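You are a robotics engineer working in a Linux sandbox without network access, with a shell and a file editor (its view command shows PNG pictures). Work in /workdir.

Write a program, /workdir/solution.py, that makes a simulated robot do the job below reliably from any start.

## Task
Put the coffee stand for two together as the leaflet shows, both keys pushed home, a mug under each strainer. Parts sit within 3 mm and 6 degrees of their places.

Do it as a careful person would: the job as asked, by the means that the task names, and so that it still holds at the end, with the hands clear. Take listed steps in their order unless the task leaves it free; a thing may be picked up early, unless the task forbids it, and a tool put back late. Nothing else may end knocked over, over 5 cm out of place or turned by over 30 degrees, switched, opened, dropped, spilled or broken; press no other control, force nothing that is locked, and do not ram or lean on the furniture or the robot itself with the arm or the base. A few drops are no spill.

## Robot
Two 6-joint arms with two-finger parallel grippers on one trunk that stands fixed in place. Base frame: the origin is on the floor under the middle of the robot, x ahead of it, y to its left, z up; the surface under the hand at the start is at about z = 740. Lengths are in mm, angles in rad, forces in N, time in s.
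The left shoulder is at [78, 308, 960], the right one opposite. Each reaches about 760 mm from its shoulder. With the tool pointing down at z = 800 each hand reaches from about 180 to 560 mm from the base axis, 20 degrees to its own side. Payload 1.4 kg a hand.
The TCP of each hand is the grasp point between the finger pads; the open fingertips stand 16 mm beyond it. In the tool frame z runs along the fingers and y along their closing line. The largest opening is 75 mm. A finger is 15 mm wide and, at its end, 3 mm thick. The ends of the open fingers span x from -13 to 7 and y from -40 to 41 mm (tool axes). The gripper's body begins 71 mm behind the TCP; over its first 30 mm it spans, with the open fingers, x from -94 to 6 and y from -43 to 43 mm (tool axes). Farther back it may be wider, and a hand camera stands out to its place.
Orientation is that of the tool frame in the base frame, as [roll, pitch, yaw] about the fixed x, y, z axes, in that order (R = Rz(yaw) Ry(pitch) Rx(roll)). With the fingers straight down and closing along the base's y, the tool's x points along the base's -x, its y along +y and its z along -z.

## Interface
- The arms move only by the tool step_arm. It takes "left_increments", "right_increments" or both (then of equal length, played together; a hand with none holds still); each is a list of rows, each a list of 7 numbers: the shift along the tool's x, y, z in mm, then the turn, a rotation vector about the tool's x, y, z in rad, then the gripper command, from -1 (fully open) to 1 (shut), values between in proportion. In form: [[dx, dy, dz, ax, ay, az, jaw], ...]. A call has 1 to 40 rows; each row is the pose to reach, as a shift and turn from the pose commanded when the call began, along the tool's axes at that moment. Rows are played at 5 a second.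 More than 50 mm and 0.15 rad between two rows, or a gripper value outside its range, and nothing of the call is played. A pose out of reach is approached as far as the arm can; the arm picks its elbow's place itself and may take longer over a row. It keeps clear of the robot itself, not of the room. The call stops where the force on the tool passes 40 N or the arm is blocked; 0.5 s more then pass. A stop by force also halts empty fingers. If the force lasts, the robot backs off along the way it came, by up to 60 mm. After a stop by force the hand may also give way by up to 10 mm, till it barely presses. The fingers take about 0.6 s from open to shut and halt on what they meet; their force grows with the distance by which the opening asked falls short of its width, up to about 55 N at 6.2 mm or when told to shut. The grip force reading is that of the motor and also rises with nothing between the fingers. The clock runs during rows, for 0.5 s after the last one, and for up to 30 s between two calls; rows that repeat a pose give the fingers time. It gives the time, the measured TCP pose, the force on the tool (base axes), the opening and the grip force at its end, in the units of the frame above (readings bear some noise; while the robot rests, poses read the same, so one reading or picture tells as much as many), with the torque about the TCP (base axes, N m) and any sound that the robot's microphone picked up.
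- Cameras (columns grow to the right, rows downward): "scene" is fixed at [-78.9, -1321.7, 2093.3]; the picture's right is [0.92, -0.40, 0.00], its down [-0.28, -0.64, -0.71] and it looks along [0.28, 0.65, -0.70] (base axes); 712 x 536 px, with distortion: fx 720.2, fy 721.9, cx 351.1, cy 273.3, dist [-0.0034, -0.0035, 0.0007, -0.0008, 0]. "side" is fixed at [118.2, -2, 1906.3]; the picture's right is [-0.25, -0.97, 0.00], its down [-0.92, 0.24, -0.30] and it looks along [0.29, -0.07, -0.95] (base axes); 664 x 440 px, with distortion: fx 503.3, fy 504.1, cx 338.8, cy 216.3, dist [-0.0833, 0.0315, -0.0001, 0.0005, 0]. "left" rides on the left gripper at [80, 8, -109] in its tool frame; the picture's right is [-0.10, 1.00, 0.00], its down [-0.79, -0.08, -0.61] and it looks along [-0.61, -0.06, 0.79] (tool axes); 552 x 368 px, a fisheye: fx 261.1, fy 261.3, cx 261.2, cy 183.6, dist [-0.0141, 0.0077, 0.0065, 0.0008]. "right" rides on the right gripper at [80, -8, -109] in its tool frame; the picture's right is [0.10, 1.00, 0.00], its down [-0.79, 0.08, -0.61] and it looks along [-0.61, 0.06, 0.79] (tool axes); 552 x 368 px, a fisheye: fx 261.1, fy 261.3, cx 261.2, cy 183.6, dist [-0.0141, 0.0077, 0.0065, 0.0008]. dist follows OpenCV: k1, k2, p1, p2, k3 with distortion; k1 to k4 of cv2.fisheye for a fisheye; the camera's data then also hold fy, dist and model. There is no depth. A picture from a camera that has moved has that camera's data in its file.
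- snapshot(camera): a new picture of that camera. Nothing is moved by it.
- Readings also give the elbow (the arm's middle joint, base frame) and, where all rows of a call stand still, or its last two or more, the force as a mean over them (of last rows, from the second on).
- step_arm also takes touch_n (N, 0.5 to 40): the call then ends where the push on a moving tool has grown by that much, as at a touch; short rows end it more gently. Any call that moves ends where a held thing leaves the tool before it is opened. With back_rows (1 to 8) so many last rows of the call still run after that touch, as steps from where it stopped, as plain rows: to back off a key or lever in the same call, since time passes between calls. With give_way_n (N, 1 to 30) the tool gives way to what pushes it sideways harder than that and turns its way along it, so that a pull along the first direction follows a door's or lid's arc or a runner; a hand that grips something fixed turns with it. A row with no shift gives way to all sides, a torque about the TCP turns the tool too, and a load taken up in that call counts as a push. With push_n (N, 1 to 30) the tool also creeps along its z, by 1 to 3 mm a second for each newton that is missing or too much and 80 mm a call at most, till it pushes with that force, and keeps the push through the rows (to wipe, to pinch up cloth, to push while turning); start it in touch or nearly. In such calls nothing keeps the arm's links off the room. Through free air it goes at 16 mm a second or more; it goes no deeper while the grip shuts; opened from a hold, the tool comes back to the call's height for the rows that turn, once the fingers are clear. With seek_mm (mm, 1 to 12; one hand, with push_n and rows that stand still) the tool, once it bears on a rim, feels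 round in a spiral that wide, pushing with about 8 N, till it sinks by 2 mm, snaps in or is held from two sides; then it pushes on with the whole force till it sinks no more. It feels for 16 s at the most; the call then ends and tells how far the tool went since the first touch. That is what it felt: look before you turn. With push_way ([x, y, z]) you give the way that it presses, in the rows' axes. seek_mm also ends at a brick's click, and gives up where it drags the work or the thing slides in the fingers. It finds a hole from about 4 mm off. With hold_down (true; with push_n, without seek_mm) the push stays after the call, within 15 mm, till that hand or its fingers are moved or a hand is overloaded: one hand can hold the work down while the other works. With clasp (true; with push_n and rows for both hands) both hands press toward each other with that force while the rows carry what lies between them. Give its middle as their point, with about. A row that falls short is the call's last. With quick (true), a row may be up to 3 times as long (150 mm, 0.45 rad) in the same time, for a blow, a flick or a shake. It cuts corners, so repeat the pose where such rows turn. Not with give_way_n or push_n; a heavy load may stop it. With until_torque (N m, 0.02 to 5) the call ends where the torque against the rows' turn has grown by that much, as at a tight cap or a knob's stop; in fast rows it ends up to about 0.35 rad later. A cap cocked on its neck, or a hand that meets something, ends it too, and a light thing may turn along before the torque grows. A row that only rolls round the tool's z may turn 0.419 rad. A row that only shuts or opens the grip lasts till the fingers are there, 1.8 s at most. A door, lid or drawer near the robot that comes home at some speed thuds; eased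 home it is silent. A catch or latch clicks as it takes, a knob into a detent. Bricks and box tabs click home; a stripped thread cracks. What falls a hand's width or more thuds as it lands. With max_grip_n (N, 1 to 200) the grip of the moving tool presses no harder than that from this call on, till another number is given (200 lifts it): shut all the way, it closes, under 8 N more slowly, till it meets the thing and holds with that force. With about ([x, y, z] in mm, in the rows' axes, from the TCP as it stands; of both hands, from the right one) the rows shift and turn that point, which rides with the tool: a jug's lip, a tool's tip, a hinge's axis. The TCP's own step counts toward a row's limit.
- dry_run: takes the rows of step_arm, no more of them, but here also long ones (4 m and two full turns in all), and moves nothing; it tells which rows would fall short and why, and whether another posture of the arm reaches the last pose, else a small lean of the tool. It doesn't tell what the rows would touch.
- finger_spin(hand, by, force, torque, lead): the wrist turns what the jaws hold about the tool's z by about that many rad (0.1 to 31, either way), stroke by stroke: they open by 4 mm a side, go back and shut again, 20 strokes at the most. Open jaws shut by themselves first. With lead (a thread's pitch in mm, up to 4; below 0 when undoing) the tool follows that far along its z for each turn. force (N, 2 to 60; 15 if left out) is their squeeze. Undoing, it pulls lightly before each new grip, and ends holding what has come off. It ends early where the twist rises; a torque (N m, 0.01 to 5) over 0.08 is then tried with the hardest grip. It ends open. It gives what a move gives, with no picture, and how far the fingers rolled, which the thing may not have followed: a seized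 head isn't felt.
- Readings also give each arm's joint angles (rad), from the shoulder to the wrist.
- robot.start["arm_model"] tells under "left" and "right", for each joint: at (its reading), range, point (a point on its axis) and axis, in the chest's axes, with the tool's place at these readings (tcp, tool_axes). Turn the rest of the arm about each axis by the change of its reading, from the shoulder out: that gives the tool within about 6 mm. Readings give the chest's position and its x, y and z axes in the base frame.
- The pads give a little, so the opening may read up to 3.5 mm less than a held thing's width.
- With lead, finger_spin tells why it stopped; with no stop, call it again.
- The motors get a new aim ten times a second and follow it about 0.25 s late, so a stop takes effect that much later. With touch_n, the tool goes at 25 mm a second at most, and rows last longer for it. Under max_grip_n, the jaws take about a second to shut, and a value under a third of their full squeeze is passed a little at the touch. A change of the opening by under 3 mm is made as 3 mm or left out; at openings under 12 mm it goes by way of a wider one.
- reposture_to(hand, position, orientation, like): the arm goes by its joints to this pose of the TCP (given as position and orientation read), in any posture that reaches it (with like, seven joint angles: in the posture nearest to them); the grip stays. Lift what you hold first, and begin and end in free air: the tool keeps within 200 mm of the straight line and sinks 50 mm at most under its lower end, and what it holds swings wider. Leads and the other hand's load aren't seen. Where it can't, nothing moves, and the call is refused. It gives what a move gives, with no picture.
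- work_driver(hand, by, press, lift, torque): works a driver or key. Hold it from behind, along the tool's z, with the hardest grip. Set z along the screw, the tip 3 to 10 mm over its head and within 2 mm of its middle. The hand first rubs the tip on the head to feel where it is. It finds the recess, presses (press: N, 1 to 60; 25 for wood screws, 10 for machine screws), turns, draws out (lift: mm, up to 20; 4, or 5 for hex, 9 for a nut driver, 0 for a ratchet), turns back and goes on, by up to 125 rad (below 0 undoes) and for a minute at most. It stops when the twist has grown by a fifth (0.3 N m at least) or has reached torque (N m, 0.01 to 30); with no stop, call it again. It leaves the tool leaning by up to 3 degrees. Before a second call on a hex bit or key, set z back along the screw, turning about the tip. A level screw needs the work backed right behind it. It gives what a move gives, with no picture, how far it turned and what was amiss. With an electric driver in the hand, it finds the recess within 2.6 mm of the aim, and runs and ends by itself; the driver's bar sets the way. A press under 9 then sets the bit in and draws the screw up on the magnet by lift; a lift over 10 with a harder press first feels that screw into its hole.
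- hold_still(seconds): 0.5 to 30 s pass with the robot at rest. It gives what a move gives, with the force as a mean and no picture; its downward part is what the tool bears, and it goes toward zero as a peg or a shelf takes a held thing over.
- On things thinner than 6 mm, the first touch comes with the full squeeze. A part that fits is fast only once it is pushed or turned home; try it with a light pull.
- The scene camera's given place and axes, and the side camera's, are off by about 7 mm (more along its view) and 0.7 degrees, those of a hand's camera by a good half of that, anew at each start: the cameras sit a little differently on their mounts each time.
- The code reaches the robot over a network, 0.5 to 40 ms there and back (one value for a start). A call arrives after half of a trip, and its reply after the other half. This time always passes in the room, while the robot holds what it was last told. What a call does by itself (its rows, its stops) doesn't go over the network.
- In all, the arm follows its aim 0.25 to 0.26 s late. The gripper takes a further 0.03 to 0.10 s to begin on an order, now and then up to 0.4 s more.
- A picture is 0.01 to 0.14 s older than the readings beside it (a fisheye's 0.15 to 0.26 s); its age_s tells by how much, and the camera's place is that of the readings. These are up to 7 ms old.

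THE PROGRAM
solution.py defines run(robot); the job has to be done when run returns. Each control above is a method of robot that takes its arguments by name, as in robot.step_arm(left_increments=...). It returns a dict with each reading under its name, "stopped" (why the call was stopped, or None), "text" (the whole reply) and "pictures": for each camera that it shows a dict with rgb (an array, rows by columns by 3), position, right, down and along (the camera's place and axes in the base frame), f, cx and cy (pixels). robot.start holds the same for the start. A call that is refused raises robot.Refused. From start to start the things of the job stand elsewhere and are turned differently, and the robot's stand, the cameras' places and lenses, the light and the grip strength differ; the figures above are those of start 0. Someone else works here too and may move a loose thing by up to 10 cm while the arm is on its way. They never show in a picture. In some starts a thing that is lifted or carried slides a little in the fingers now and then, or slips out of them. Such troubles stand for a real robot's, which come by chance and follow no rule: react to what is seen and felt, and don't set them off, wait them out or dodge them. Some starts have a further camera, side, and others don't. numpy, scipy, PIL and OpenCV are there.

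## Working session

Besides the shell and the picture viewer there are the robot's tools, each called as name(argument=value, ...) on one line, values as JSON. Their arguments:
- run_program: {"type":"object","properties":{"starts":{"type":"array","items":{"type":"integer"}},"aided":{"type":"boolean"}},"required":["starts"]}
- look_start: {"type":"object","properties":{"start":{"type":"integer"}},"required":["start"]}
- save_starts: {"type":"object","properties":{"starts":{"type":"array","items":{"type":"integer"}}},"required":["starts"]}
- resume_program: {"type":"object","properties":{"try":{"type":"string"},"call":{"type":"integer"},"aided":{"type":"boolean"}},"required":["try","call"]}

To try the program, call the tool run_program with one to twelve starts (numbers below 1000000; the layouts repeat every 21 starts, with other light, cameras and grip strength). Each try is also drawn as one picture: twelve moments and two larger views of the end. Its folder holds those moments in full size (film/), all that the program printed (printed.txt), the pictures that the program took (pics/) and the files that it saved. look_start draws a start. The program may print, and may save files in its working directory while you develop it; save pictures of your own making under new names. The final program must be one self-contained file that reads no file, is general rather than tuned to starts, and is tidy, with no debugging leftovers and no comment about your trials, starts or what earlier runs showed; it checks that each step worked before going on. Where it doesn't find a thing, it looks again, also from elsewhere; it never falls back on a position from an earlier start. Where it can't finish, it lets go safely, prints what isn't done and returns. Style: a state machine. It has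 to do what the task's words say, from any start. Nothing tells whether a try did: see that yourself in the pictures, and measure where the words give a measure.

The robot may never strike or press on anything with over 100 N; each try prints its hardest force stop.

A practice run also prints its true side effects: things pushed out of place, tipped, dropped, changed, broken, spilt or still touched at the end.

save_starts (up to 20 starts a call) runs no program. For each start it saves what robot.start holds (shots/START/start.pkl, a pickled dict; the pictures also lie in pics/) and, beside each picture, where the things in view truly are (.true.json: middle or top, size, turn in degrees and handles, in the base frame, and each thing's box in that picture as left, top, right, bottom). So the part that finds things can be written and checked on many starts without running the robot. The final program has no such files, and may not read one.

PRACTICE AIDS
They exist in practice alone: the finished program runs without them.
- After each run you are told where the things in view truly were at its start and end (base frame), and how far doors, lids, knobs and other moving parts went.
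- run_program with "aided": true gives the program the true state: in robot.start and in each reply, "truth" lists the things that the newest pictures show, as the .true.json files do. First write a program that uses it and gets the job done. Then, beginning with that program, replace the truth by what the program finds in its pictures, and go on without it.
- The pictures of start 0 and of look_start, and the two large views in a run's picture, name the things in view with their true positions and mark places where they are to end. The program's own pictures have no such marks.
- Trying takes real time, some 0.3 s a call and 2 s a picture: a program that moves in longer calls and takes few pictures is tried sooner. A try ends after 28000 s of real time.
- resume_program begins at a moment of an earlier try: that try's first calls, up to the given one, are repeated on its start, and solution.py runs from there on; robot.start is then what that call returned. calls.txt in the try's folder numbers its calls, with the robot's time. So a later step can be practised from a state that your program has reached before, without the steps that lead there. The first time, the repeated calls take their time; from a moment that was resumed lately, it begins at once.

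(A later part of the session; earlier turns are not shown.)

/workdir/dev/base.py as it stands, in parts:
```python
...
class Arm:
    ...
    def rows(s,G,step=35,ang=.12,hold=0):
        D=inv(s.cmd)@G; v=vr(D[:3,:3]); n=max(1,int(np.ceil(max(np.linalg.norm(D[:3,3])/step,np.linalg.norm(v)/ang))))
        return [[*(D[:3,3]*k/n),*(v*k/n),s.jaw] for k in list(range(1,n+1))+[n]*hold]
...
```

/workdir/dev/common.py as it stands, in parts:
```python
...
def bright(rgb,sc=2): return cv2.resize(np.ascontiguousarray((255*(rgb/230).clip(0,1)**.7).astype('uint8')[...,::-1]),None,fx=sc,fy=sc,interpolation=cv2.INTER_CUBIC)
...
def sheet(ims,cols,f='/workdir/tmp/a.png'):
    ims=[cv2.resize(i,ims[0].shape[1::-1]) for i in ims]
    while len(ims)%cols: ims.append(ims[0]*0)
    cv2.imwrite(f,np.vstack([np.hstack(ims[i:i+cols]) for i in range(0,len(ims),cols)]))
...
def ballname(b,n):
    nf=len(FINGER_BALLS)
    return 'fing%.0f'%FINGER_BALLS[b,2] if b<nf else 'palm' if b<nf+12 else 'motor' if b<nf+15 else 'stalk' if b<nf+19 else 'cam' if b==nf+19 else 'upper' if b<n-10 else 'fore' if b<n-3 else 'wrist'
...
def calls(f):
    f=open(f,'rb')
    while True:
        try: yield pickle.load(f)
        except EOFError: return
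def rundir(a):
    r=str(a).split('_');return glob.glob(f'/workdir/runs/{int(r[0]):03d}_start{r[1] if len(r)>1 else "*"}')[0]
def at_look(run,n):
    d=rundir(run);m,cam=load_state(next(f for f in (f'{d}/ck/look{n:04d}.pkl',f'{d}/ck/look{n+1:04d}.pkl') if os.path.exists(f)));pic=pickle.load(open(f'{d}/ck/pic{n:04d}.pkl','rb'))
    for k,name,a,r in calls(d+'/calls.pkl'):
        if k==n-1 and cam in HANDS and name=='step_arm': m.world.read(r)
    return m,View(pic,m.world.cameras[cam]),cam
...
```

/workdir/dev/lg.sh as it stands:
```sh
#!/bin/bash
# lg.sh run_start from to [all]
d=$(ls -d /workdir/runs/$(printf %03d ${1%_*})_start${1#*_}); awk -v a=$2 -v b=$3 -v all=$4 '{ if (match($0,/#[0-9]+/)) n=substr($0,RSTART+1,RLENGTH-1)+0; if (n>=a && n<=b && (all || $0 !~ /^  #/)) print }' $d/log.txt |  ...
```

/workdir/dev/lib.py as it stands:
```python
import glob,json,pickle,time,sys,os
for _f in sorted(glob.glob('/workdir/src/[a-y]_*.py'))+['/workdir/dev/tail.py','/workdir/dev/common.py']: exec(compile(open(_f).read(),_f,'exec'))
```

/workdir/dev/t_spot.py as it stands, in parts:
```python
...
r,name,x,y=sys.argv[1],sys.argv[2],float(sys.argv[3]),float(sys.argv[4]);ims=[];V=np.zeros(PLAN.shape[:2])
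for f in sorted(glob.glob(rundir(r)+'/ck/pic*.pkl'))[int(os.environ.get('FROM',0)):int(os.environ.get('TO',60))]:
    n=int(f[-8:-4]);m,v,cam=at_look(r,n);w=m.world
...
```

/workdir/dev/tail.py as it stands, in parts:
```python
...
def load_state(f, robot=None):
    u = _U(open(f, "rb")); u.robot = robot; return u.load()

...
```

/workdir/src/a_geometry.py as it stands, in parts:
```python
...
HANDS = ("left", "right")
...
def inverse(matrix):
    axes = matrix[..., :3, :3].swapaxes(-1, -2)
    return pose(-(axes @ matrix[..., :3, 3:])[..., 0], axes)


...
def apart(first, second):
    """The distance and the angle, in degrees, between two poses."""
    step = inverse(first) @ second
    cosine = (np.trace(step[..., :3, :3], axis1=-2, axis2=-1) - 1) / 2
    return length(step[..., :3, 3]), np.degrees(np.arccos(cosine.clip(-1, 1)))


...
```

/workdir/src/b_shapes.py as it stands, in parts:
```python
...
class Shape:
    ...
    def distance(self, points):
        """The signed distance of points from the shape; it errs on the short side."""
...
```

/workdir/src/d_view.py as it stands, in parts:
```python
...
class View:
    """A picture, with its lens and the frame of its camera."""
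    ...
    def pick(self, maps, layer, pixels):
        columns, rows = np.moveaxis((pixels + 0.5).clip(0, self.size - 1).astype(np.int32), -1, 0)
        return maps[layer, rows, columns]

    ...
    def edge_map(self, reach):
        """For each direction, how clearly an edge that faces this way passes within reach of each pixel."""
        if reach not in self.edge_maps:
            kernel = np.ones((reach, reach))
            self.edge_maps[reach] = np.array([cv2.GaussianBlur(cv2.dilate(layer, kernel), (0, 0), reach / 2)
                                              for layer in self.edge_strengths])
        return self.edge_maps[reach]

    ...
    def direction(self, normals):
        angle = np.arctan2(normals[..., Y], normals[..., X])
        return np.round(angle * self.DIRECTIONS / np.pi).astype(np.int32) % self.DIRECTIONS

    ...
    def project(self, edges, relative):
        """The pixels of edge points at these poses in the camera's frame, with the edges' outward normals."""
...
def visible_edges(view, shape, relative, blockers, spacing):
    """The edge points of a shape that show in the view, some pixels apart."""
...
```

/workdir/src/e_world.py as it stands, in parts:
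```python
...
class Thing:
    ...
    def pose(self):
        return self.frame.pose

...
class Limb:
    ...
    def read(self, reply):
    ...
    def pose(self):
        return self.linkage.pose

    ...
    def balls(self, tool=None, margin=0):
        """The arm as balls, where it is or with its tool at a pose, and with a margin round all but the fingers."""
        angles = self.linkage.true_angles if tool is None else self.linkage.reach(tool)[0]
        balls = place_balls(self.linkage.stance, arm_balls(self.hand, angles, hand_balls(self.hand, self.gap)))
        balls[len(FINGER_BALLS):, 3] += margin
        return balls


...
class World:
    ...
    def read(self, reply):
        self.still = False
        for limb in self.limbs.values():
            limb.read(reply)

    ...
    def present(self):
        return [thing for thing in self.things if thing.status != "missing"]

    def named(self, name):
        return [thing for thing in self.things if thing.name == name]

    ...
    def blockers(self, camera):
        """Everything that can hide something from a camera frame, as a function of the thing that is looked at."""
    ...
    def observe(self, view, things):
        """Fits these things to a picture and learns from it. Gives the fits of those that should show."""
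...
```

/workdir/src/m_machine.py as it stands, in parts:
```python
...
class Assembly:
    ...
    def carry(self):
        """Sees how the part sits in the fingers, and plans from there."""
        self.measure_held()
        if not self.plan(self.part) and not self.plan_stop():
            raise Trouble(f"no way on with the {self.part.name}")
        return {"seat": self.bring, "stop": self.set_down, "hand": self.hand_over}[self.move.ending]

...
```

```bash
cd /workdir && W=210 dev/lg.sh 22_27 1160 1420 | grep -v "^!! None | [a-z]* joints allow a turn about the tool's z of: \[[-0-9., ]*\]$" | grep -v "^ strainer held" | cut -c1-190 | head -90
```

```text
LOOK #1164 left 3.0s boa:0.72/257 bas:0.67/217 mug:0.69/151 mug:0.69/130 pos:0.67/106 pos:0.71/95 dis:0.68/59 str:0.70/57 lea:0.66/54 str:0.72/52 dis:0.74/43 cre:0.82/37 | 
 TRUTH [-53.7 -24. 197.] yaw -3.0 tilt 0 est-truth [-1.4 0.9 -0.3] base [385.0, 456.0] -45.0
LOOK #1165 right 3.0s boa:0.67/287 str:0.85/160 bas:0.61/72 mug:0.80/60 pos:0.73/65 dis:0.81/31 key:0.57/14 | 
 TRUTH [-53.7 -24. 197.] yaw -3.0 tilt 0 est-truth [-0.8 0.9 -0.2] base [385.0, 456.0] -45.0
STATE #1165 t=1390 real=1624 line_up strainer
LOOK #1173 left 2.1s boa:0.75/394 bas:0.70/180 mug:0.69/139 mug:0.71/109 pos:0.70/96 pos:0.75/81 str:0.73/51 dis:0.65/52 dis:0.70/44 key:0.64/27 key:0.79/25 lea:0.47/24 cre:0.89/19 | 
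 TRUTH [-53.7 -28.3 243.] yaw -1.0 tilt 0 est-truth [-1.5 -0. -0.2] base [385.0, 456.0] -45.0
LOOK #1174 right 2.1s boa:0.65/350 str:0.74/200 bas:0.64/72 mug:0.79/60 dis:0.82/29 pos:0.65/28 cre:0.80/11 | 
 TRUTH [-53.7 -28.3 243.] yaw -1.0 tilt 0 est-truth [-1.3 0.4 0.2] base [385.0, 456.0] -45.0
STATE #1174 t=1396 real=1635 insert strainer
LOOK #1189 left 2.7s boa:0.74/254 bas:0.64/213 mug:0.72/150 mug:0.74/130 pos:0.68/107 pos:0.74/96 dis:0.69/60 str:0.72/60 lea:0.64/56 str:0.76/51 dis:0.70/46 cre:0.86/36 | 
 TRUTH [-53.7 -24. 197.] yaw -2.0 tilt 0 est-truth [-1.3 1.5 -0.2] base [385.0, 456.0] -45.0
LOOK #1190 right 2.8s boa:0.66/289 str:0.86/162 bas:0.69/70 pos:0.76/64 mug:0.80/61 dis:0.83/29 key:0.74/13 | 
 TRUTH [-53.7 -24. 197.] yaw -2.0 tilt 0 est-truth [-1.1 1.2 -0.1] base [385.0, 456.0] -45.0
STATE #1190 t=1408 real=1653 release strainer
STATE #1197 t=1416 real=1659 check strainer
LOOK #1199 left 1.6s boa:0.75/226 bas:0.68/186 mug:0.75/126 str:0.68/118 mug:0.71/112 pos:0.75/105 pos:0.80/77 lea:0.68/65 dis:0.72/47 cre:0.85/43 dis:0.70/40 key:0.81/19 | 
 strainer fitted in base [-53.7 -0.7 152. 0.1 0.1 -1.4] sd [0.88 1.13 0.4 0.34 0.45 0.63]
 TRUTH [-53.7 -24. 197.] yaw -2.0 tilt 0 est-truth [-0.4 0.7 0.] base [385.0, 456.0] -45.0
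LOOK #1205 left 1.7s boa:0.69/438 str:0.66/179 lea:0.59/119 pos:0.66/85 cre:0.86/55 pos:0.91/38 key:0.66/27 key:0.84/15 | 
 strainer fitted in base [-53.8 -1.4 152.2 0.1 0. -1.7] sd [0.68 0.59 0.27 0.27 0.4 0.49]
 TRUTH [-53.7 -24. 197.] yaw -2.0 tilt 0 est-truth [-0.7 0.1 0.2] base [385.0, 456.0] -45.0
STATE #1205 t=1432 real=1670 choose strainer
LOOK #1207 side 1.1s lea:0.88/202 boa:0.75/155 str:0.88/55 bas:0.79/54 str:0.88/28 cre:0.86/24 mug:0.71/22 pos:0.71/17 key:0.54/13 | 
 strainer fitted in base [-53.9 -1.2 152.1 0.1 0. -1.6] sd [0.66 0.56 0.27 0.27 0.4 0.47]
 TRUTH [-53.7 -24. 197.] yaw -2.0 tilt 0 est-truth [-0.8 0.3 0.2] base [385.0, 456.0] -45.0
PLAN strainer 0.5s left w14 tcp[-5.3 -61.5 87.7] z[0.49 -0.77 -0.41] > stop [666.6 128.6 767.] cost 20.6
STATE #1207 t=1435 real=1674 fetch strainer
LOOK #1212 left 2.4s str:0.83/263 | 
 strainer loose in base [425.3 62.7 27. 0.2 0.3 89.9] sd [0.86 0.42 0.24 0.13 0.2 0.21]
 TRUTH [449. 62.9 72.] yaw 90.0 tilt 0 est-truth [-0.9 -0.2 -0.1] base [385.0, 456.0] -45.0
STATE #1231 t=1461 real=1695 carry strainer
LOOK #1233 left 2.1s str:0.71/294 | 
 TRUTH [449. 64.3 158.] yaw 90.0 tilt 0 est-truth [-3.3 0.3 -0.4] base [385.0, 456.0] -45.0
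PLAN strainer 0.4s left w14 tcp[-5.7 -63.9 87.7] z[0.5 -0.77 -0.41] > stop [666.5 128.6 767.] cost 8.6
STATE #1233 t=1462 real=1697 set_down strainer
LOOK #1236 left 2.6s str:0.78/292 | 
 TRUTH [437. -55.2 157.] yaw 30.0 tilt 1 est-truth [-1.8 2.6 0.7] base [385.0, 456.0] -45.0
LOOK #1261 left 1.9s str:0.84/224 | 
 strainer loose in base [426.2 -31.3 27. 0.1 0.1 30.7] sd [1.14 1.88 0.56 0.36 0.41 0.48]
 TRUTH [439.1 -53. 72.] yaw 31.0 tilt 0 est-truth [-1.4 2.3 0.] base [385.0, 456.0] -45.0
PLAN strainer 0.2s left w14 tcp[-3.3 -75.5 87.2] z[0.6 0.34 -0.72] > seat [427.8 412.8 892.3] cost 2.0
STATE #1261 t=1486 real=1723 fetch strainer
LOOK #1265 left 1.9s str:0.72/128 bas:0.56/103 mug:0.76/67 mug:0.74/35 dis:0.73/20 dis:0.85/18 pos:0.79/14 | 
 strainer loose in base [428.4 -32.7 26.9 0.1 0. 30.7] sd [0.92 1.26 0.53 0.3 0.38 0.37]
 TRUTH [439.1 -53. 72.] yaw 31.0 tilt 0 est-truth [0.8 0.9 -0.1] base [385.0, 456.0] -45.0
STATE #1288 t=1515 real=1747 carry strainer
LOOK #1290 left 2.8s bas:0.62/118 pos:0.76/76 str:0.50/63 mug:0.73/57 mug:0.72/32 dis:0.88/16 dis:0.90/12 | 
 TRUTH [439.8 -52.3 160.] yaw 31.0 tilt 0 est-truth [0.7 -0.6 0.7] base [385.0, 456.0] -45.0
PLAN strainer 0.0s left w14 tcp[-2.3 -76.5 86.1] z[0.61 0.35 -0.71] > seat [427.6 413.1 892.3] cost 0.9
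STATE #1290 t=1516 real=1749 bring strainer
LOOK #1294 left 2.3s boa:0.64/399 bas:0.62/222 str:0.87/178 mug:0.70/128 mug:0.67/121 pos:0.70/102 pos:0.67/91 str:0.61/76 dis:0.68/53 dis:0.69/47 key:0.64/35 key:0.65/34 lea:0.55/20 cre:0.7
 TRUTH [54.4 -26.2 277.] yaw 0.0 tilt 3 est-truth [-0.3 -0.4 0.3] base [385.0, 456.0] -45.0
LOOK #1298 right 2.1s boa:0.62/292 pos:0.63/151 str:0.64/124 bas:0.68/100 mug:0.74/91 mug:0.79/81 str:0.67/80 dis:0.72/46 pos:0.79/54 dis:0.80/27 cre:0.71/25 key:0.28/19 | 
 TRUTH [53.7 -26.9 277.] yaw 0.0 tilt 3 est-truth [2.3 1.2 -1.2] base [385.0, 456.0] -45.0
STATE #1298 t=1533 real=1770 line_up strainer
LOOK #1304 left 2.5s boa:0.67/344 bas:0.64/246 str:0.86/153 mug:0.75/135 mug:0.70/130 pos:0.70/124 pos:0.63/102 str:0.69/63 dis:0.77/56 dis:0.73/51 key:0.76/37 key:0.77/17 | 
 TRUTH [55.2 -28.3 245.] yaw 0.0 tilt 3 est-truth [2. -0.7 -1.2] base [385.0, 456.0] -45.0
LOOK #1305 right 2.6s boa:0.61/240 str:0.54/191 pos:0.65/152 bas:0.67/100 mug:0.83/92 mug:0.74/81 str:0.64/56 dis:0.75/46 pos:0.71/43 dis:0.78/27 cre:0.56/23 key:0.44/20 | 
 TRUTH [55.2 -28.3 245.] yaw 0.0 tilt 3 est-truth [2. -1.1 -0.8] base [385.0, 456.0] -45.0
STATE #1305 t=1537 real=1779 insert strainer
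LOOK #1328 left 3.3s bas:0.67/264 boa:0.65/257 pos:0.64/177 mug:0.75/152 mug:0.67/147 pos:0.68/144 dis:0.72/65 str:0.20/61 str:0.68/64 dis:0.73/60 key:0.82/23 key:0.72/21 | 
 TRUTH [55.2 -21.2 199.] yaw 0.0 tilt 3 est-truth [1.8 -0.3 -2.] base [385.0, 456.0] -45.0
LOOK #1329 right 3.8s boa:0.57/168 pos:0.67/149 str:0.70/135 bas:0.63/96 mug:0.80/91 str:0.63/94 mug:0.80/75 cre:0.79/57 dis:0.73/49 pos:0.77/42 dis:0.76/27 key:0.33/19 | strainer~5
 TRUTH [55.2 -21.2 199.] yaw 0.0 tilt 3 est-truth [-0.3 0.7 -1.1] base [385.0, 456.0] -45.0
STATE #1329 t=1556 real=1823 line_up strainer
LOOK #1337 left 2.9s boa:0.63/330 bas:0.64/242 str:0.33/184 mug:0.70/135 mug:0.66/129 pos:0.65/127 pos:0.64/101 str:0.70/67 dis:0.78/58 dis:0.69/49 key:0.71/36 key:0.80/17 | 
 TRUTH [56.6 -28.3 243.] yaw 0.0 tilt 1 est-truth [0.2 -0.8 -0.7] base [385.0, 456.0] -45.0
LOOK #1338 right 2.3s boa:0.63/241 str:0.72/194 pos:0.63/151 bas:0.64/100 mug:0.83/90 mug:0.79/78 str:0.39/51 dis:0.71/49 pos:0.67/42 dis:0.72/27 cre:0.78/25 key:0.27/19 | 
 TRUTH [56.6 -28.3 243.] yaw 0.0 tilt 1 est-truth [-0.4 0.2 -0.2] base [385.0, 456.0] -45.0
STATE #1338 t=1563 real=1835 insert strainer
LOOK #1355 left 3.3s bas:0.69/255 boa:0.61/246 pos:0.66/159 mug:0.72/154 mug:0.69/145 pos:0.65/147 str:0.73/67 dis:0.76/62 dis:0.71/54 str:0.26/57 key:0.77/22 | 
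 TRUTH [56.6 -21.2 197.] yaw 0.0 tilt 1 est-truth [0.3 -0.8 -1.1] base [385.0, 456.0] -45.0
LOOK #1356 right 3.0s boa:0.58/181 pos:0.65/151 str:0.82/127 bas:0.65/94 mug:0.83/89 str:0.66/93 mug:0.77/73 cre:0.80/60 dis:0.70/50 pos:0.81/40 dis:0.77/28 key:0.28/19 | 
 TRUTH [56.6 -21.2 197.] yaw 0.0 tilt 1 est-truth [-0.8 -0.2 -0.4] base [385.0, 456.0] -45.0
STATE #1356 t=1577 real=1857 release strainer
STATE #1363 t=1585 real=1863 check strainer
LOOK #1365 left 1.6s boa:0.61/285 bas:0.68/271 mug:0.72/133 str:0.81/129 mug:0.70/126 pos:0.72/130 pos:0.68/103 str:0.27/92 dis:0.71/59 dis:0.79/45 cre:0.66/27 key:0.77/25 key:0.73/27 lea:0.
 strainer fitted in base [56.3 1.1 152. 0.2 0.1 -0.] sd [0.81 0.94 0.43 0.35 0.45 0.55]
 TRUTH [56.6 -22.6 197.] yaw 0.0 tilt 0 est-truth [-0.2 1.1 -0.] base [385.0, 456.0] -45.0
LOOK #1371 left 1.7s boa:0.70/183 str:0.65/164 mug:0.75/125 bas:0.67/111 pos:0.70/95 lea:0.46/89 str:0.55/93 cre:0.85/68 key:0.62/47 dis:0.78/49 pos:0.77/23 mug:0.55/21 | 
 strainer fitted in base [56.5 0.6 151.8 0. -0.2 0.] sd [0.63 0.58 0.27 0.27 0.4 0.42]
 TRUTH [56.6 -22.6 197.] yaw 0.0 tilt 0 est-truth [-0.2 0.7 -0.1] base [385.0, 456.0] -45.0
STATE #1371 t=1601 real=1875 choose strainer
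LOOK #1373 side 1.0s lea:0.87/202 boa:0.76/92 str:0.88/64 bas:0.80/49 str:0.42/26 cre:0.83/24 pos:0.73/12 mug:0.76/12 key:0.51/12 | 
 strainer fitted in base [56.5 0.8 151.8 0. -0.1 0.] sd [0.61 0.53 0.27 0.27 0.4 0.39]
 TRUTH [56.6 -22.6 197.] yaw 0.0 tilt 0 est-truth [-0.2 0.9 -0.1] base [385.0, 456.0] -45.0
STATE #1373 t=1605 real=1879 inspect strainer
LOOK #1376 left 1.7s boa:0.65/191 bas:0.65/186 str:0.85/190 mug:0.66/127 lea:0.50/94 pos:0.63/91 cre:0.81/88 mug:0.81/77 str:0.86/82 dis:0.77/48 key:0.67/37 dis:0.90/31 | 
 strainer fitted in base [56.7 1.2 152. 0.1 0. 0.] sd [0.82 0.88 0.51 0.41 0.56 0.46]
```

```bash
cd /workdir && export OMP_NUM_THREADS=1; cat dev/t_track.py; cat > tmp/t10.py <<'E'
exec(open('/workdir/dev/lib.py').read())
last=None
for n,name,a,r in calls(rundir('22_27')+'/calls.pkl'):
    tr=r.get('truth') or []
    tr=tr if isinstance(tr,list) else tr.get('things',[])
    s=[(tuple(t['centre']),t['yaw'],t['tilt']) for t in tr if t['name']=='strainer cone']
    if n>1288 and s!=last: print(n,name,s,np.round(r.get('left_position',0)),np.round(r.get('left_contact_force',0)))
    last=s
E
python3 tmp/t10.py | cut -c1-200 | head -40
```

```text
# t_track.py run_start part [from] : true places of a kind of part in the base's frame, whenever they change
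exec(open('/workdir/dev/lib.py').read())
for r in sys.argv[2:]:
    d=rundir(r);last={};B=None;out=r+':'
    for k,name,a,rep in calls(d+'/calls.pkl'):
        tr=rep.get('truth');tr=tr if isinstance(tr,list) else (tr or {}).get('things',[])
        for t in tr:
            if t['name']=='stand base': B=pose([*t['centre'][:2],740])@turn(Z,t['yaw']);y0=t['yaw']
        for t in tr:
            if NAMES.get(t['name'])==sys.argv[1] and B is not None:
                c=carry(inverse(B),[t['centre']])[0]
                if abs(c[1])>50 or abs(c[0])>175: continue
                s=f"({c[0]:.0f},{c[1]:.0f},{c[2]:.0f} y{(t['yaw']-y0+180)%360-180:.0f} t{t['tilt']})"
                if last.get(c[0]>0)!=s: out+=f' #{k}{s}';last[c[0]>0]=s
    print(out[:int(os.environ.get('W',700))])
1289 step_arm [((330.0, 477.0, 937.0), -47.0, 0), ((659.0, 108.0, 900.0), -14.0, 0)] [643.  57. 939.] [ 1. -1. -1.]
1291 step_arm [((330.0, 477.0, 937.0), -47.0, 0), ((405.0, 400.0, 1024.0), -44.0, 3)] [ 366.  358. 1063.] [-1. -3. -3.]
1292 step_arm [((330.0, 477.0, 937.0), -47.0, 0), ((405.0, 399.0, 1017.0), -45.0, 3)] [ 366.  357. 1056.] [2. 4. 2.]
1296 step_arm [((330.0, 477.0, 937.0), -47.0, 0), ((404.0, 399.0, 1017.0), -45.0, 3)] [ 366.  358. 1055.] [2. 1. 0.]
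1299 step_arm [((330.0, 477.0, 937.0), -47.0, 0), ((404.0, 399.0, 1009.0), -45.0, 3)] [ 365.  357. 1048.] [1. 2. 1.]
1300 step_arm [((330.0, 477.0, 937.0), -47.0, 0), ((404.0, 397.0, 1001.0), -45.0, 3)] [ 365.  357. 1040.] [2. 0. 1.]
1301 step_arm [((330.0, 477.0, 937.0), -47.0, 0), ((404.0, 397.0, 992.0), -45.0, 3)] [ 364.  356. 1031.] [2. 0. 1.]
1302 step_arm [((330.0, 477.0, 937.0), -47.0, 0), ((404.0, 397.0, 985.0), -45.0, 3)] [ 364.  356. 1024.] [0. 0. 0.]
1306 step_arm [((330.0, 477.0, 937.0), -47.0, 0), ((405.0, 398.0, 982.0), -45.0, 3)] [ 365.  357. 1020.] [1. 1. 2.]
1307 step_arm [((330.0, 477.0, 937.0), -47.0, 0), ((404.0, 398.0, 975.0), -45.0, 3)] [ 364.  357. 1013.] [1. 2. 2.]
1308 step_arm [((330.0, 477.0, 937.0), -47.0, 0), ((404.0, 399.0, 969.0), -45.0, 3)] [ 365.  358. 1008.] [ 1. -0.  1.]
1309 step_arm [((330.0, 477.0, 937.0), -47.0, 0), ((405.0, 399.0, 965.0), -45.0, 3)] [ 365.  358. 1003.] [-1.  0.  2.]
1310 step_arm [((330.0, 477.0, 937.0), -47.0, 0), ((405.0, 401.0, 958.0), -45.0, 3)] [365. 360. 996.] [ 0. -0.  2.]
1311 step_arm [((330.0, 477.0, 937.0), -47.0, 0), ((406.0, 401.0, 953.0), -45.0, 3)] [366. 359. 990.] [3. 3. 2.]
1312 step_arm [((329.0, 477.0, 937.0), -47.0, 0), ((408.0, 402.0, 950.0), -45.0, 4)] [368. 361. 988.] [-0.  0.  1.]
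1313 step_arm [((329.0, 477.0, 937.0), -47.0, 0), ((407.0, 402.0, 945.0), -45.0, 3)] [368. 361. 983.] [-2. -1.  1.]
1314 step_arm [((329.0, 477.0, 937.0), -47.0, 0), ((407.0, 402.0, 942.0), -45.0, 3)] [368. 360. 980.] [-0.  0.  1.]
1315 step_arm [((329.0, 477.0, 937.0), -47.0, 0), ((408.0, 402.0, 942.0), -45.0, 3)] [368. 361. 979.] [-2.  0.  1.]
1316 step_arm [((329.0, 477.0, 937.0), -47.0, 0), ((407.0, 402.0, 940.0), -45.0, 3)] [367. 360. 978.] [-4. -2. -3.]
1318 step_arm [((328.0, 476.0, 937.0), -47.0, 0), ((407.0, 402.0, 940.0), -45.0, 3)] [368. 360. 978.] [2. 2. 2.]
1319 step_arm [((328.0, 476.0, 937.0), -47.0, 0), ((407.0, 402.0, 939.0), -45.0, 4)] [368. 361. 977.] [ 0. -0. -1.]
1320 step_arm [((328.0, 476.0, 937.0), -47.0, 0), ((408.0, 402.0, 939.0), -45.0, 4)] [368. 361. 977.] [-0. -1.  1.]
1325 step_arm [((320.0, 491.0, 937.0), -78.0, 0), ((409.0, 402.0, 939.0), -45.0, 3)] [368. 362. 976.] [ 2. -1.  2.]
1330 step_arm [((320.0, 491.0, 937.0), -78.0, 0), ((406.0, 401.0, 942.0), -45.0, 3)] [366. 361. 980.] [-2. -3. -3.]
1331 step_arm [((320.0, 491.0, 937.0), -78.0, 0), ((407.0, 401.0, 951.0), -45.0, 3)] [367. 361. 990.] [4. 0. 1.]
1332 step_arm [((320.0, 491.0, 937.0), -78.0, 0), ((406.0, 398.0, 960.0), -45.0, 2)] [366. 358. 998.] [-1. -2. -2.]
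1333 step_arm [((320.0, 491.0, 937.0), -78.0, 0), ((406.0, 398.0, 968.0), -45.0, 2)] [ 365.  359. 1007.] [-1. -4. -4.]
1334 step_arm [((320.0, 491.0, 937.0), -78.0, 0), ((406.0, 396.0, 977.0), -46.0, 1)] [ 365.  357. 1016.] [2. 2. 1.]
1335 step_arm [((320.0, 491.0, 937.0), -78.0, 0), ((405.0, 396.0, 983.0), -45.0, 1)] [ 364.  356. 1022.] [-3. -2. -4.]
1339 step_arm [((320.0, 491.0, 937.0), -78.0, 0), ((406.0, 396.0, 982.0), -46.0, 1)] [ 365.  358. 1021.] [ 1. -2.  2.]
1340 step_arm [((320.0, 491.0, 937.0), -78.0, 0), ((405.0, 396.0, 973.0), -46.0, 1)] [ 364.  358. 1012.] [2. 1. 2.]
1341 step_arm [((320.0, 491.0, 937.0), -78.0, 0), ((406.0, 397.0, 968.0), -45.0, 1)] [ 365.  357. 1006.] [-1.  2.  2.]
1342 step_arm [((320.0, 491.0, 937.0), -78.0, 0), ((405.0, 397.0, 962.0), -45.0, 1)] [ 365.  358. 1001.] [-2. -2. -2.]
1343 step_arm [((320.0, 491.0, 937.0), -78.0, 0), ((406.0, 398.0, 958.0), -45.0, 1)] [366. 359. 996.] [1. 2. 1.]
1344 step_arm [((320.0, 491.0, 937.0), -78.0, 0), ((406.0, 397.0, 950.0), -45.0, 0)] [365. 358. 990.] [-2. -1. -2.]
1345 step_arm [((320.0, 491.0, 937.0), -78.0, 0), ((409.0, 400.0, 946.0), -45.0, 1)] [368. 360. 986.] [-3. -3. -4.]
1346 step_arm [((320.0, 491.0, 937.0), -78.0, 0), ((409.0, 400.0, 944.0), -45.0, 1)] [369. 362. 983.] [ 0. -0.  1.]
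1347 step_arm [((320.0, 491.0, 937.0), -78.0, 0), ((408.0, 400.0, 939.0), -45.0, 0)] [367. 362. 978.] [1. 1. 2.]
1350 step_arm [((320.0, 491.0, 937.0), -78.0, 0), ((408.0, 400.0, 937.0), -45.0, 0)] [367. 361. 976.] [ 0.  1. -0.]
1351 step_arm [((320.0, 491.0, 937.0), -78.0, 0), ((410.0, 401.0, 937.0), -45.0, 1)] [369. 362. 976.] [0. 1. 3.]
```

```bash
cd /workdir && export OMP_NUM_THREADS=1; sed -n '/^FINGERS/,$p' src/b_shapes.py; grep -n "^STRAINER" -A8 src/b_shapes.py; cat > tmp/t10.py <<'E'
exec(open('/workdir/dev/lib.py').read())
m,v,cam=at_look('22_27',1305);w=m.world
for n,name,a,r in calls(rundir('22_27')+'/calls.pkl'):
    if n in (1311,1312,1318,1324,1325):
        w.read(r);L=w.limbs['left'];Bs=L.balls();first=[t for t in w.named('strainer') if t.status=='fitted'][0]
        d=first.shape.distance(carry(inverse(first.pose),Bs[:,:3]))-Bs[:,3];b=d.argmin()
        print(n,d.min().round(1),ballname(b,len(Bs)),'handle end in tool',carry(inverse(L.pose)@first.pose,[(0,-52,84),(0,-86,84)]).round())
E
python3 tmp/t10.py
```

```text
FINGERS = [Shape("grey", [loft(*[box(row[1:3], side * row[3:], row[:1]) for row in FINGER[k:k + 2]])
                          for k in range(len(FINGER) - 1)]) for side in SIDES]
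PALM = Shape("grey", [box((-94, 8), (-50, 50), (-95, -57))])


def string(start, end, radius, count):
    """Balls (x, y, z, radius) in a row."""
    centres = np.linspace(start, end, count, axis=-2)
    return np.concatenate([centres, np.full(centres.shape[:-1] + (1,), float(radius))], -1)


def finger_balls(side):
    rows = []
    for z, count in ((14.5, 3), (9, 4), (2, 4), (-7, 4), (-18, 4), (-32, 4), (-46, 4), (-62, 4)):
        low, high, thick = (np.interp(-z, -FINGER[:, 0], FINGER[:, k]) for k in (1, 2, 4))
        radius, low, high = thick / 2, min(low, -7), max(high, 7)
        rows.append(string([low + radius, side * radius, z], [high - radius, side * radius, z], radius, count))
    return loft(*rows)


FINGER_BALLS = loft(*map(finger_balls, SIDES))
HAND_BALLS = loft(
    *[string([x, -28, -86], [x, 28, -86], 17, 4) for x in (-78, -44, -10)],
    string([-44, 0, -112], [-44, 0, -170], 33, 3), string([0, 0, -115], [60, 0, -117], 8, 4))
CAMERA_BALL = {"left": [86, 8, -117, 18], "right": [86, -8, -117, 18]}


def hand_balls(hand, gap):
    """The gripper, for each opening, as balls in the tool's frame; its fingers come first."""
    balls = loft(FINGER_BALLS, HAND_BALLS, CAMERA_BALL[hand])
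    outward = np.zeros_like(balls)
    outward[:len(FINGER_BALLS), Y] = np.sign(FINGER_BALLS[:, Y]) / 2
    return balls + np.multiply.outer(gap, outward)


def link_balls(points, directions):
    """The arm from its shoulder to its wrist as balls, given the joints' points and axes."""
    shoulder, elbow, pitch, wrist = np.moveaxis(points[..., 1:5, :], -2, 0)
    across, up = directions[..., 1, :], directions[..., 4, :]
    knuckle = elbow + 0.057 * (pitch - elbow) + 0.231 * np.cross(pitch - elbow, across)
    return np.concatenate([string(0.35 * shoulder + 0.65 * elbow, elbow, 42, 4), string(knuckle, pitch, 37, 7),
                           string(wrist, wrist + 70 * up, 40, 3)], -2)


def place_balls(poses, balls):
    centres = carry(poses, balls[..., :3])
    return np.concatenate([centres, np.broadcast_to(balls[..., 3:], centres.shape[:-1] + (1,))], -1)


def arm_balls(hand, angles, in_hand):
    """The balls that ride with the tool, then those of the links, at these joint angles."""
    tool, points, directions = forward(hand, angles)
    return np.concatenate([place_balls(tool, in_hand), link_balls(points, directions)], -2)
194:STRAINER = Shape(
195-    "white", [loft(circle(42, 70), circle(42, 74)), rod((0, -50.5, 83.3), (0, -87, 83.3), 6.9, 16)],
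196-    [Bore(circle(32, 74), (0, 0, -4), through=False)],
197-    [loft(*[circle(r, z, corners=20) for r, z in ((33, 70), (25.5, 27), (10.5, 0))])])
198-RACK = Shape(
199-    "table", [], [Bore(circle(37, 97, side * 47.5), (0, 0, -12)) for side in SIDES],
200-    [box((-98, 98), (-47, 47), (85, 97)), box((-98, -86), (-47, 47), (0, 85)), box((86, 98), (-47, 47), (0, 85))])
201-HOLDER = Shape("table", [], [], [box((-45, 45), (5, 15), (0, 20)), box((-45, 45), (-15, -5), (0, 20)),
202-                                 box((-56, 56), (-15, 15), (0, 3.5))])
1311 43.3 fing-32 handle end in tool [[-46.  94. -44.]
 [-14.  95. -57.]]
1312 40.8 fing-32 handle end in tool [[-44.  93. -47.]
 [-13.  93. -59.]]
1318 35.6 fing-46 handle end in tool [[-48.  86. -54.]
 [-16.  87. -66.]]
1324 33.8 fing-46 handle end in tool [[-47.  85. -56.]
 [-15.  85. -68.]]
1325 33.7 fing-46 handle end in tool [[-47.  84. -55.]
 [-15.  85. -68.]]
```

```bash
cd /workdir && export OMP_NUM_THREADS=1; python3 - <<'E'
exec(open('/workdir/dev/lib.py').read())
ims=[]
for n in (1328,1329,1365,1290):
    p=pickle.load(open(f'/workdir/runs/022_start27/ck/pic{n:04d}.pkl','rb'));ims.append(cv2.resize(bright(p['rgb']),(828,552)))
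sheet(ims,2)
E
grep -n "^FINGER = " -A6 src/b_shapes.py
```

```text
209:FINGER = np.array([[15.9, -5.1, 5.5, 0.5, 3.3], [9, -9.5, 6.3, 0.1, 4.2], [0, -18.8, 5.9, 0.5, 5.7],
210-                   [-18, -32.8, 7, 1.1, 9.1], [-38, -50.6, 6.9, 2.3, 18], [-50, -70, 7, 3, 22.7],
211-                   [-62, -90, 7, 2, 24.5]])
212-FINGERS = [Shape("grey", [loft(*[box(row[1:3], side * row[3:], row[:1]) for row in FINGER[k:k + 2]])
213-                          for k in range(len(FINGER) - 1)]) for side in SIDES]
214-PALM = Shape("grey", [box((-94, 8), (-50, 50), (-95, -57))])
215-
```

View /workdir/tmp/a.png

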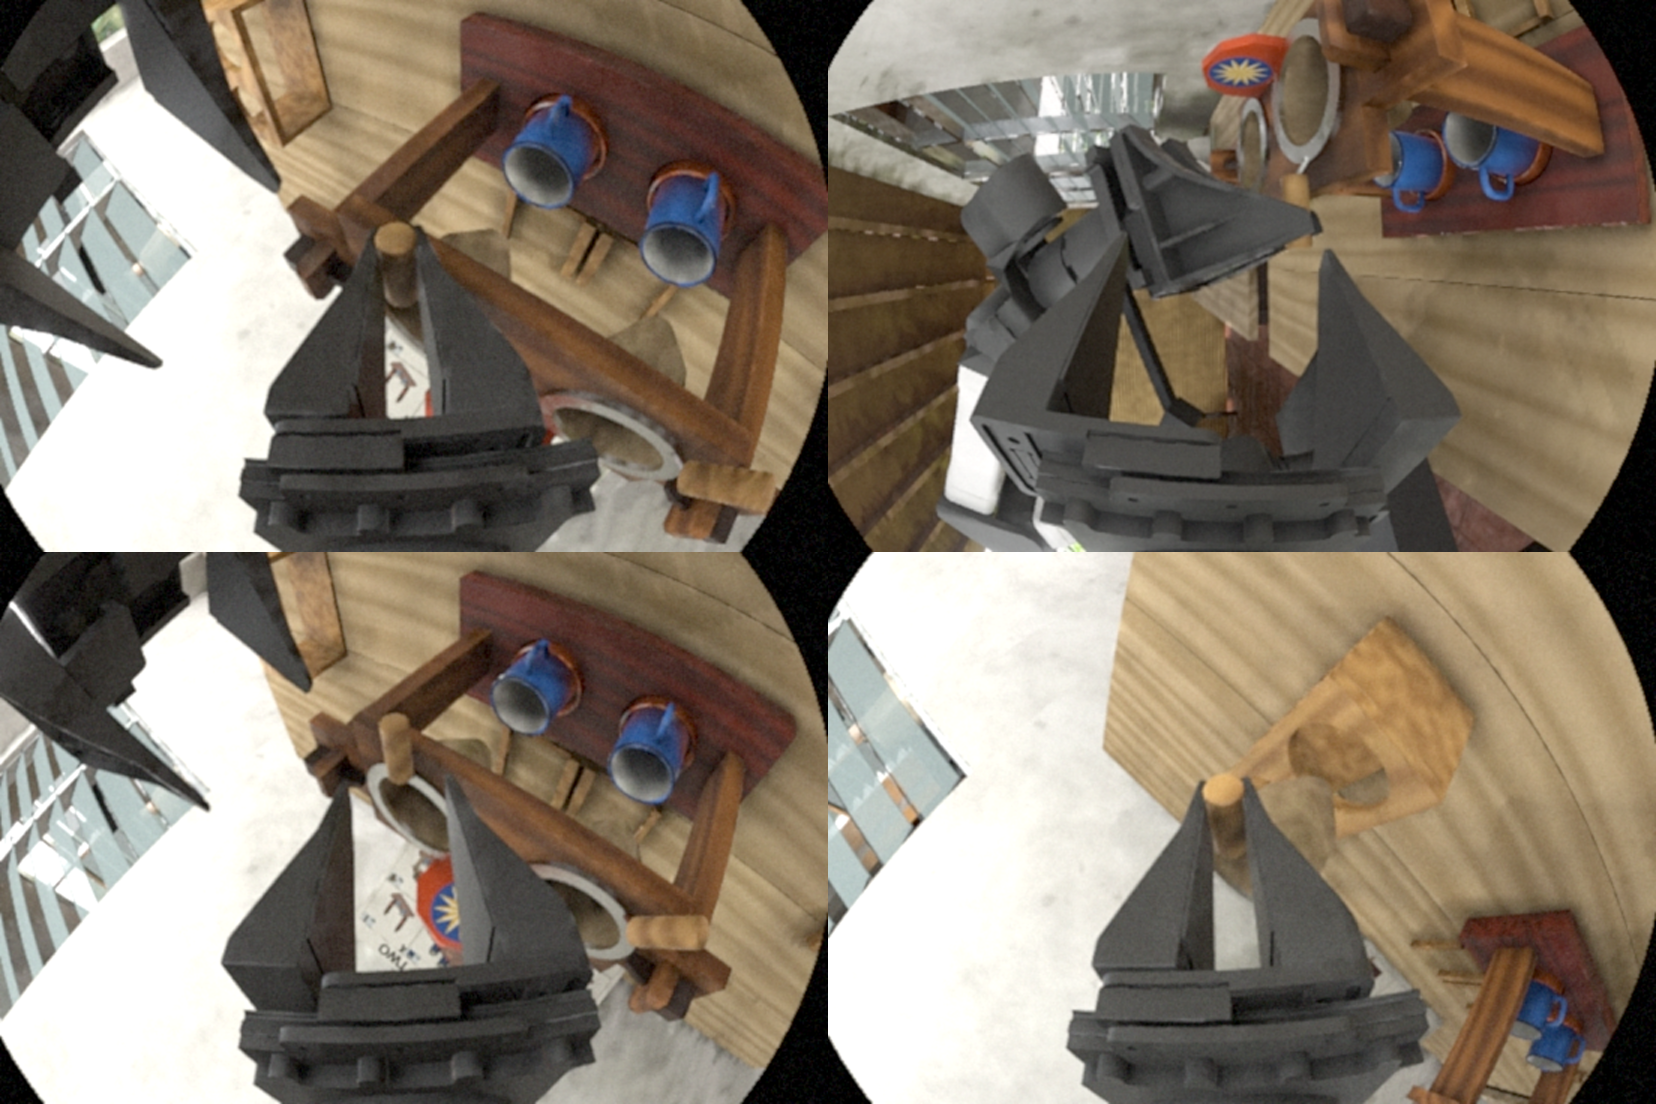

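```bash
cd /workdir && export OMP_NUM_THREADS=1; cat > dev/t_yaw.py <<'E'
# t_yaw.py run_start.. : for fitted mugs/strainers, how much better another yaw fits than the believed one
exec(open('/workdir/dev/lib.py').read())
for r in sys.argv[1:]:
    d=rundir(r);out=[];rows={k:rep for k,name,a,rep in calls(d+'/calls.pkl') if name=='step_arm'}
    fs=sorted(glob.glob(d+'/ck/pic*.pkl'))
    for f in fs[-int(os.environ.get('N',25)):]:
        n=int(f[-8:-4]);m,cam=load_state(next(f for f in (f'{d}/ck/look{n:04d}.pkl',f'{d}/ck/look{n+1:04d}.pkl') if os.path.exists(f)))
        if cam not in HANDS: continue
        if n-1 in rows: m.world.read(rows[n-1])
        w=m.world;v=View(pickle.load(open(f,'rb')),w.cameras[cam]);fits=w.observe(v,[t for t in w.present() if t.shape.clear]);s=''
        for t,fit in fits.items():
            if t.status=='fitted' and t.name in('mug','strainer'):
                bl,turns=w.blockers(v.frame)(t),t.kind.lookalikes;sup=np.zeros(len(turns));em=v.edge_map(3)-v.clutter
                for i,p in enumerate(inverse(v.frame.pose)@t.pose@turns):
                    e=visible_edges(v,t.shape,p,bl,.3);px,nr,st=v.project(e,p);sup[i]=st@v.pick(em,v.direction(nr),px)
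                far=apart(turns[0],turns)[1]>12;b=np.flatnonzero(far)[sup[far].argmax()]
                s+=f' {t.name[0]}{fit.quality:.1f}:{sup[b]-sup[~far].max():.0f}'+(f'@{5*b}' if sup[b]>sup[~far].max()+8 else '')
        out.append(f'{n}{s}')
    print(r,' |'.join(out),flush=True)
E
sleep 120; python3 dev/t_yaw.py 22_27 22_2 22_40; cat tmp/dryA.txt tmp/dryB.txt | cut -c1-620 | grep "\["; cat tmp/dryA.txt tmp/dryB.txt | wc -l
```

```text
22_27 1233 |1236 |1261 |1265 m0.8:-7 m0.7:-9 |1290 m0.7:-2 m0.7:3 |1294 s0.9:-43 m0.7:-29 m0.7:-21 |1298 m0.8:-36 m0.8:-19 s0.7:-20 |1304 s0.9:-42 m0.7:-27 m0.7:-27 |1305 m0.8:-37 m0.7:-19 s0.6:-12 |1328 m0.8:-27 m0.7:-10 s0.2:51@325 |1329 m0.8:-36 s0.6:3 m0.8:-21 |1337 s0.3:72@325 m0.7:-27 m0.7:-21 |1338 m0.8:-37 m0.8:-18 s0.4:5 |1355 m0.7:-32 m0.7:-17 s0.3:33@325 |1356 m0.8:-37 s0.7:2 m0.8:-20 |1365 m0.7:-17 s0.8:-44 m0.7:-12 s0.3:95@325 |1371 s0.6:-46 m0.8:-28 s0.5:3 m0.5:0 |1376 s0.9:-43 m0.7:-17 m0.8:-13 s0.9:3 |1381 s0.6:22@330 m0.8:-37 s0.7:-57 m0.8:-30 |1386 s0.9:-18 m0.7:-22 s0.5:44@325 m0.8:-17 |1388 s0.9:-16 m0.7:-22 s0.5:50@325 m0.7:-16
22_2 1152 |1174 |1177 m0.7:-12 |1206 m0.9:-5 |1209 m0.7:-3 m0.8:-1 s0.9:-4 |1230 m0.8:-1 m0.8:-9 s0.8:-1 |1234 s0.9:-39 m0.8:0 |1237 s0.9:-22 |1244 s0.8:-30 m0.8:2 m0.9:2 |1245 s0.9:-4 |1265 m0.8:-4 m0.8:4 s0.8:-49 |1266 s0.9:-4 |1275 s0.8:-33 s0.8:-25 m0.9:-6 m0.8:1 |1279 s0.9:-47 s0.9:-29 m0.7:-21 |1285 s0.8:-50 s0.8:-13 m0.8:-1 m0.8:1 |1290 s0.9:-49 s0.9:-39 m0.8:-15 m0.9:0 |1294 |1297 s0.8:-94 |1301 |1304 s0.9:-46 s0.8:-23 m0.8:-30 m0.7:-0
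22_40 1354 s0.9:-21 |1361 s0.8:-47 |1362 s0.9:-5 |1379 s0.7:-30 m0.8:3 |1380 s0.5:-6 |1390 s0.8:-38 |1391 s0.8:-6 |1412 s0.9:-43 m0.7:6 |1413 s0.8:-9 |1424 s0.8:-46 |1425 s0.9:-4 |1444 s0.9:-47 m0.8:6 |1445 s0.8:-9 |1454 s0.8:-25 s0.7:-26 m0.8:3 |1459 s0.8:-29 s0.9:-22 |1466 s0.9:-26 m0.7:-15 m0.8:-23 s0.9:-19 |1472 s0.9:-45 s0.8:-38 m0.8:-10 m0.7:0 |1476 |1479 s0.9:-0 |1483 |1486 s0.8:1 m0.7:0
4 62s 705c 174l  dish:r70(2) dish:r70(2) mug:r56(2) mug:r56(2) post:l50(3) post:l50(11) hand_over board:r40(3) key:l18(8) set_down key:r18(3) drive key:l8(14) [fetch: the left arm has no free way] recover key:l24(14) set_down key:r18(4) drive inspect crest:r8(10) hand_over strainer:r14(6) set_down strainer:r14(2) strainer:r14(6) set_down strainer:r14(2) inspect | 
20
```

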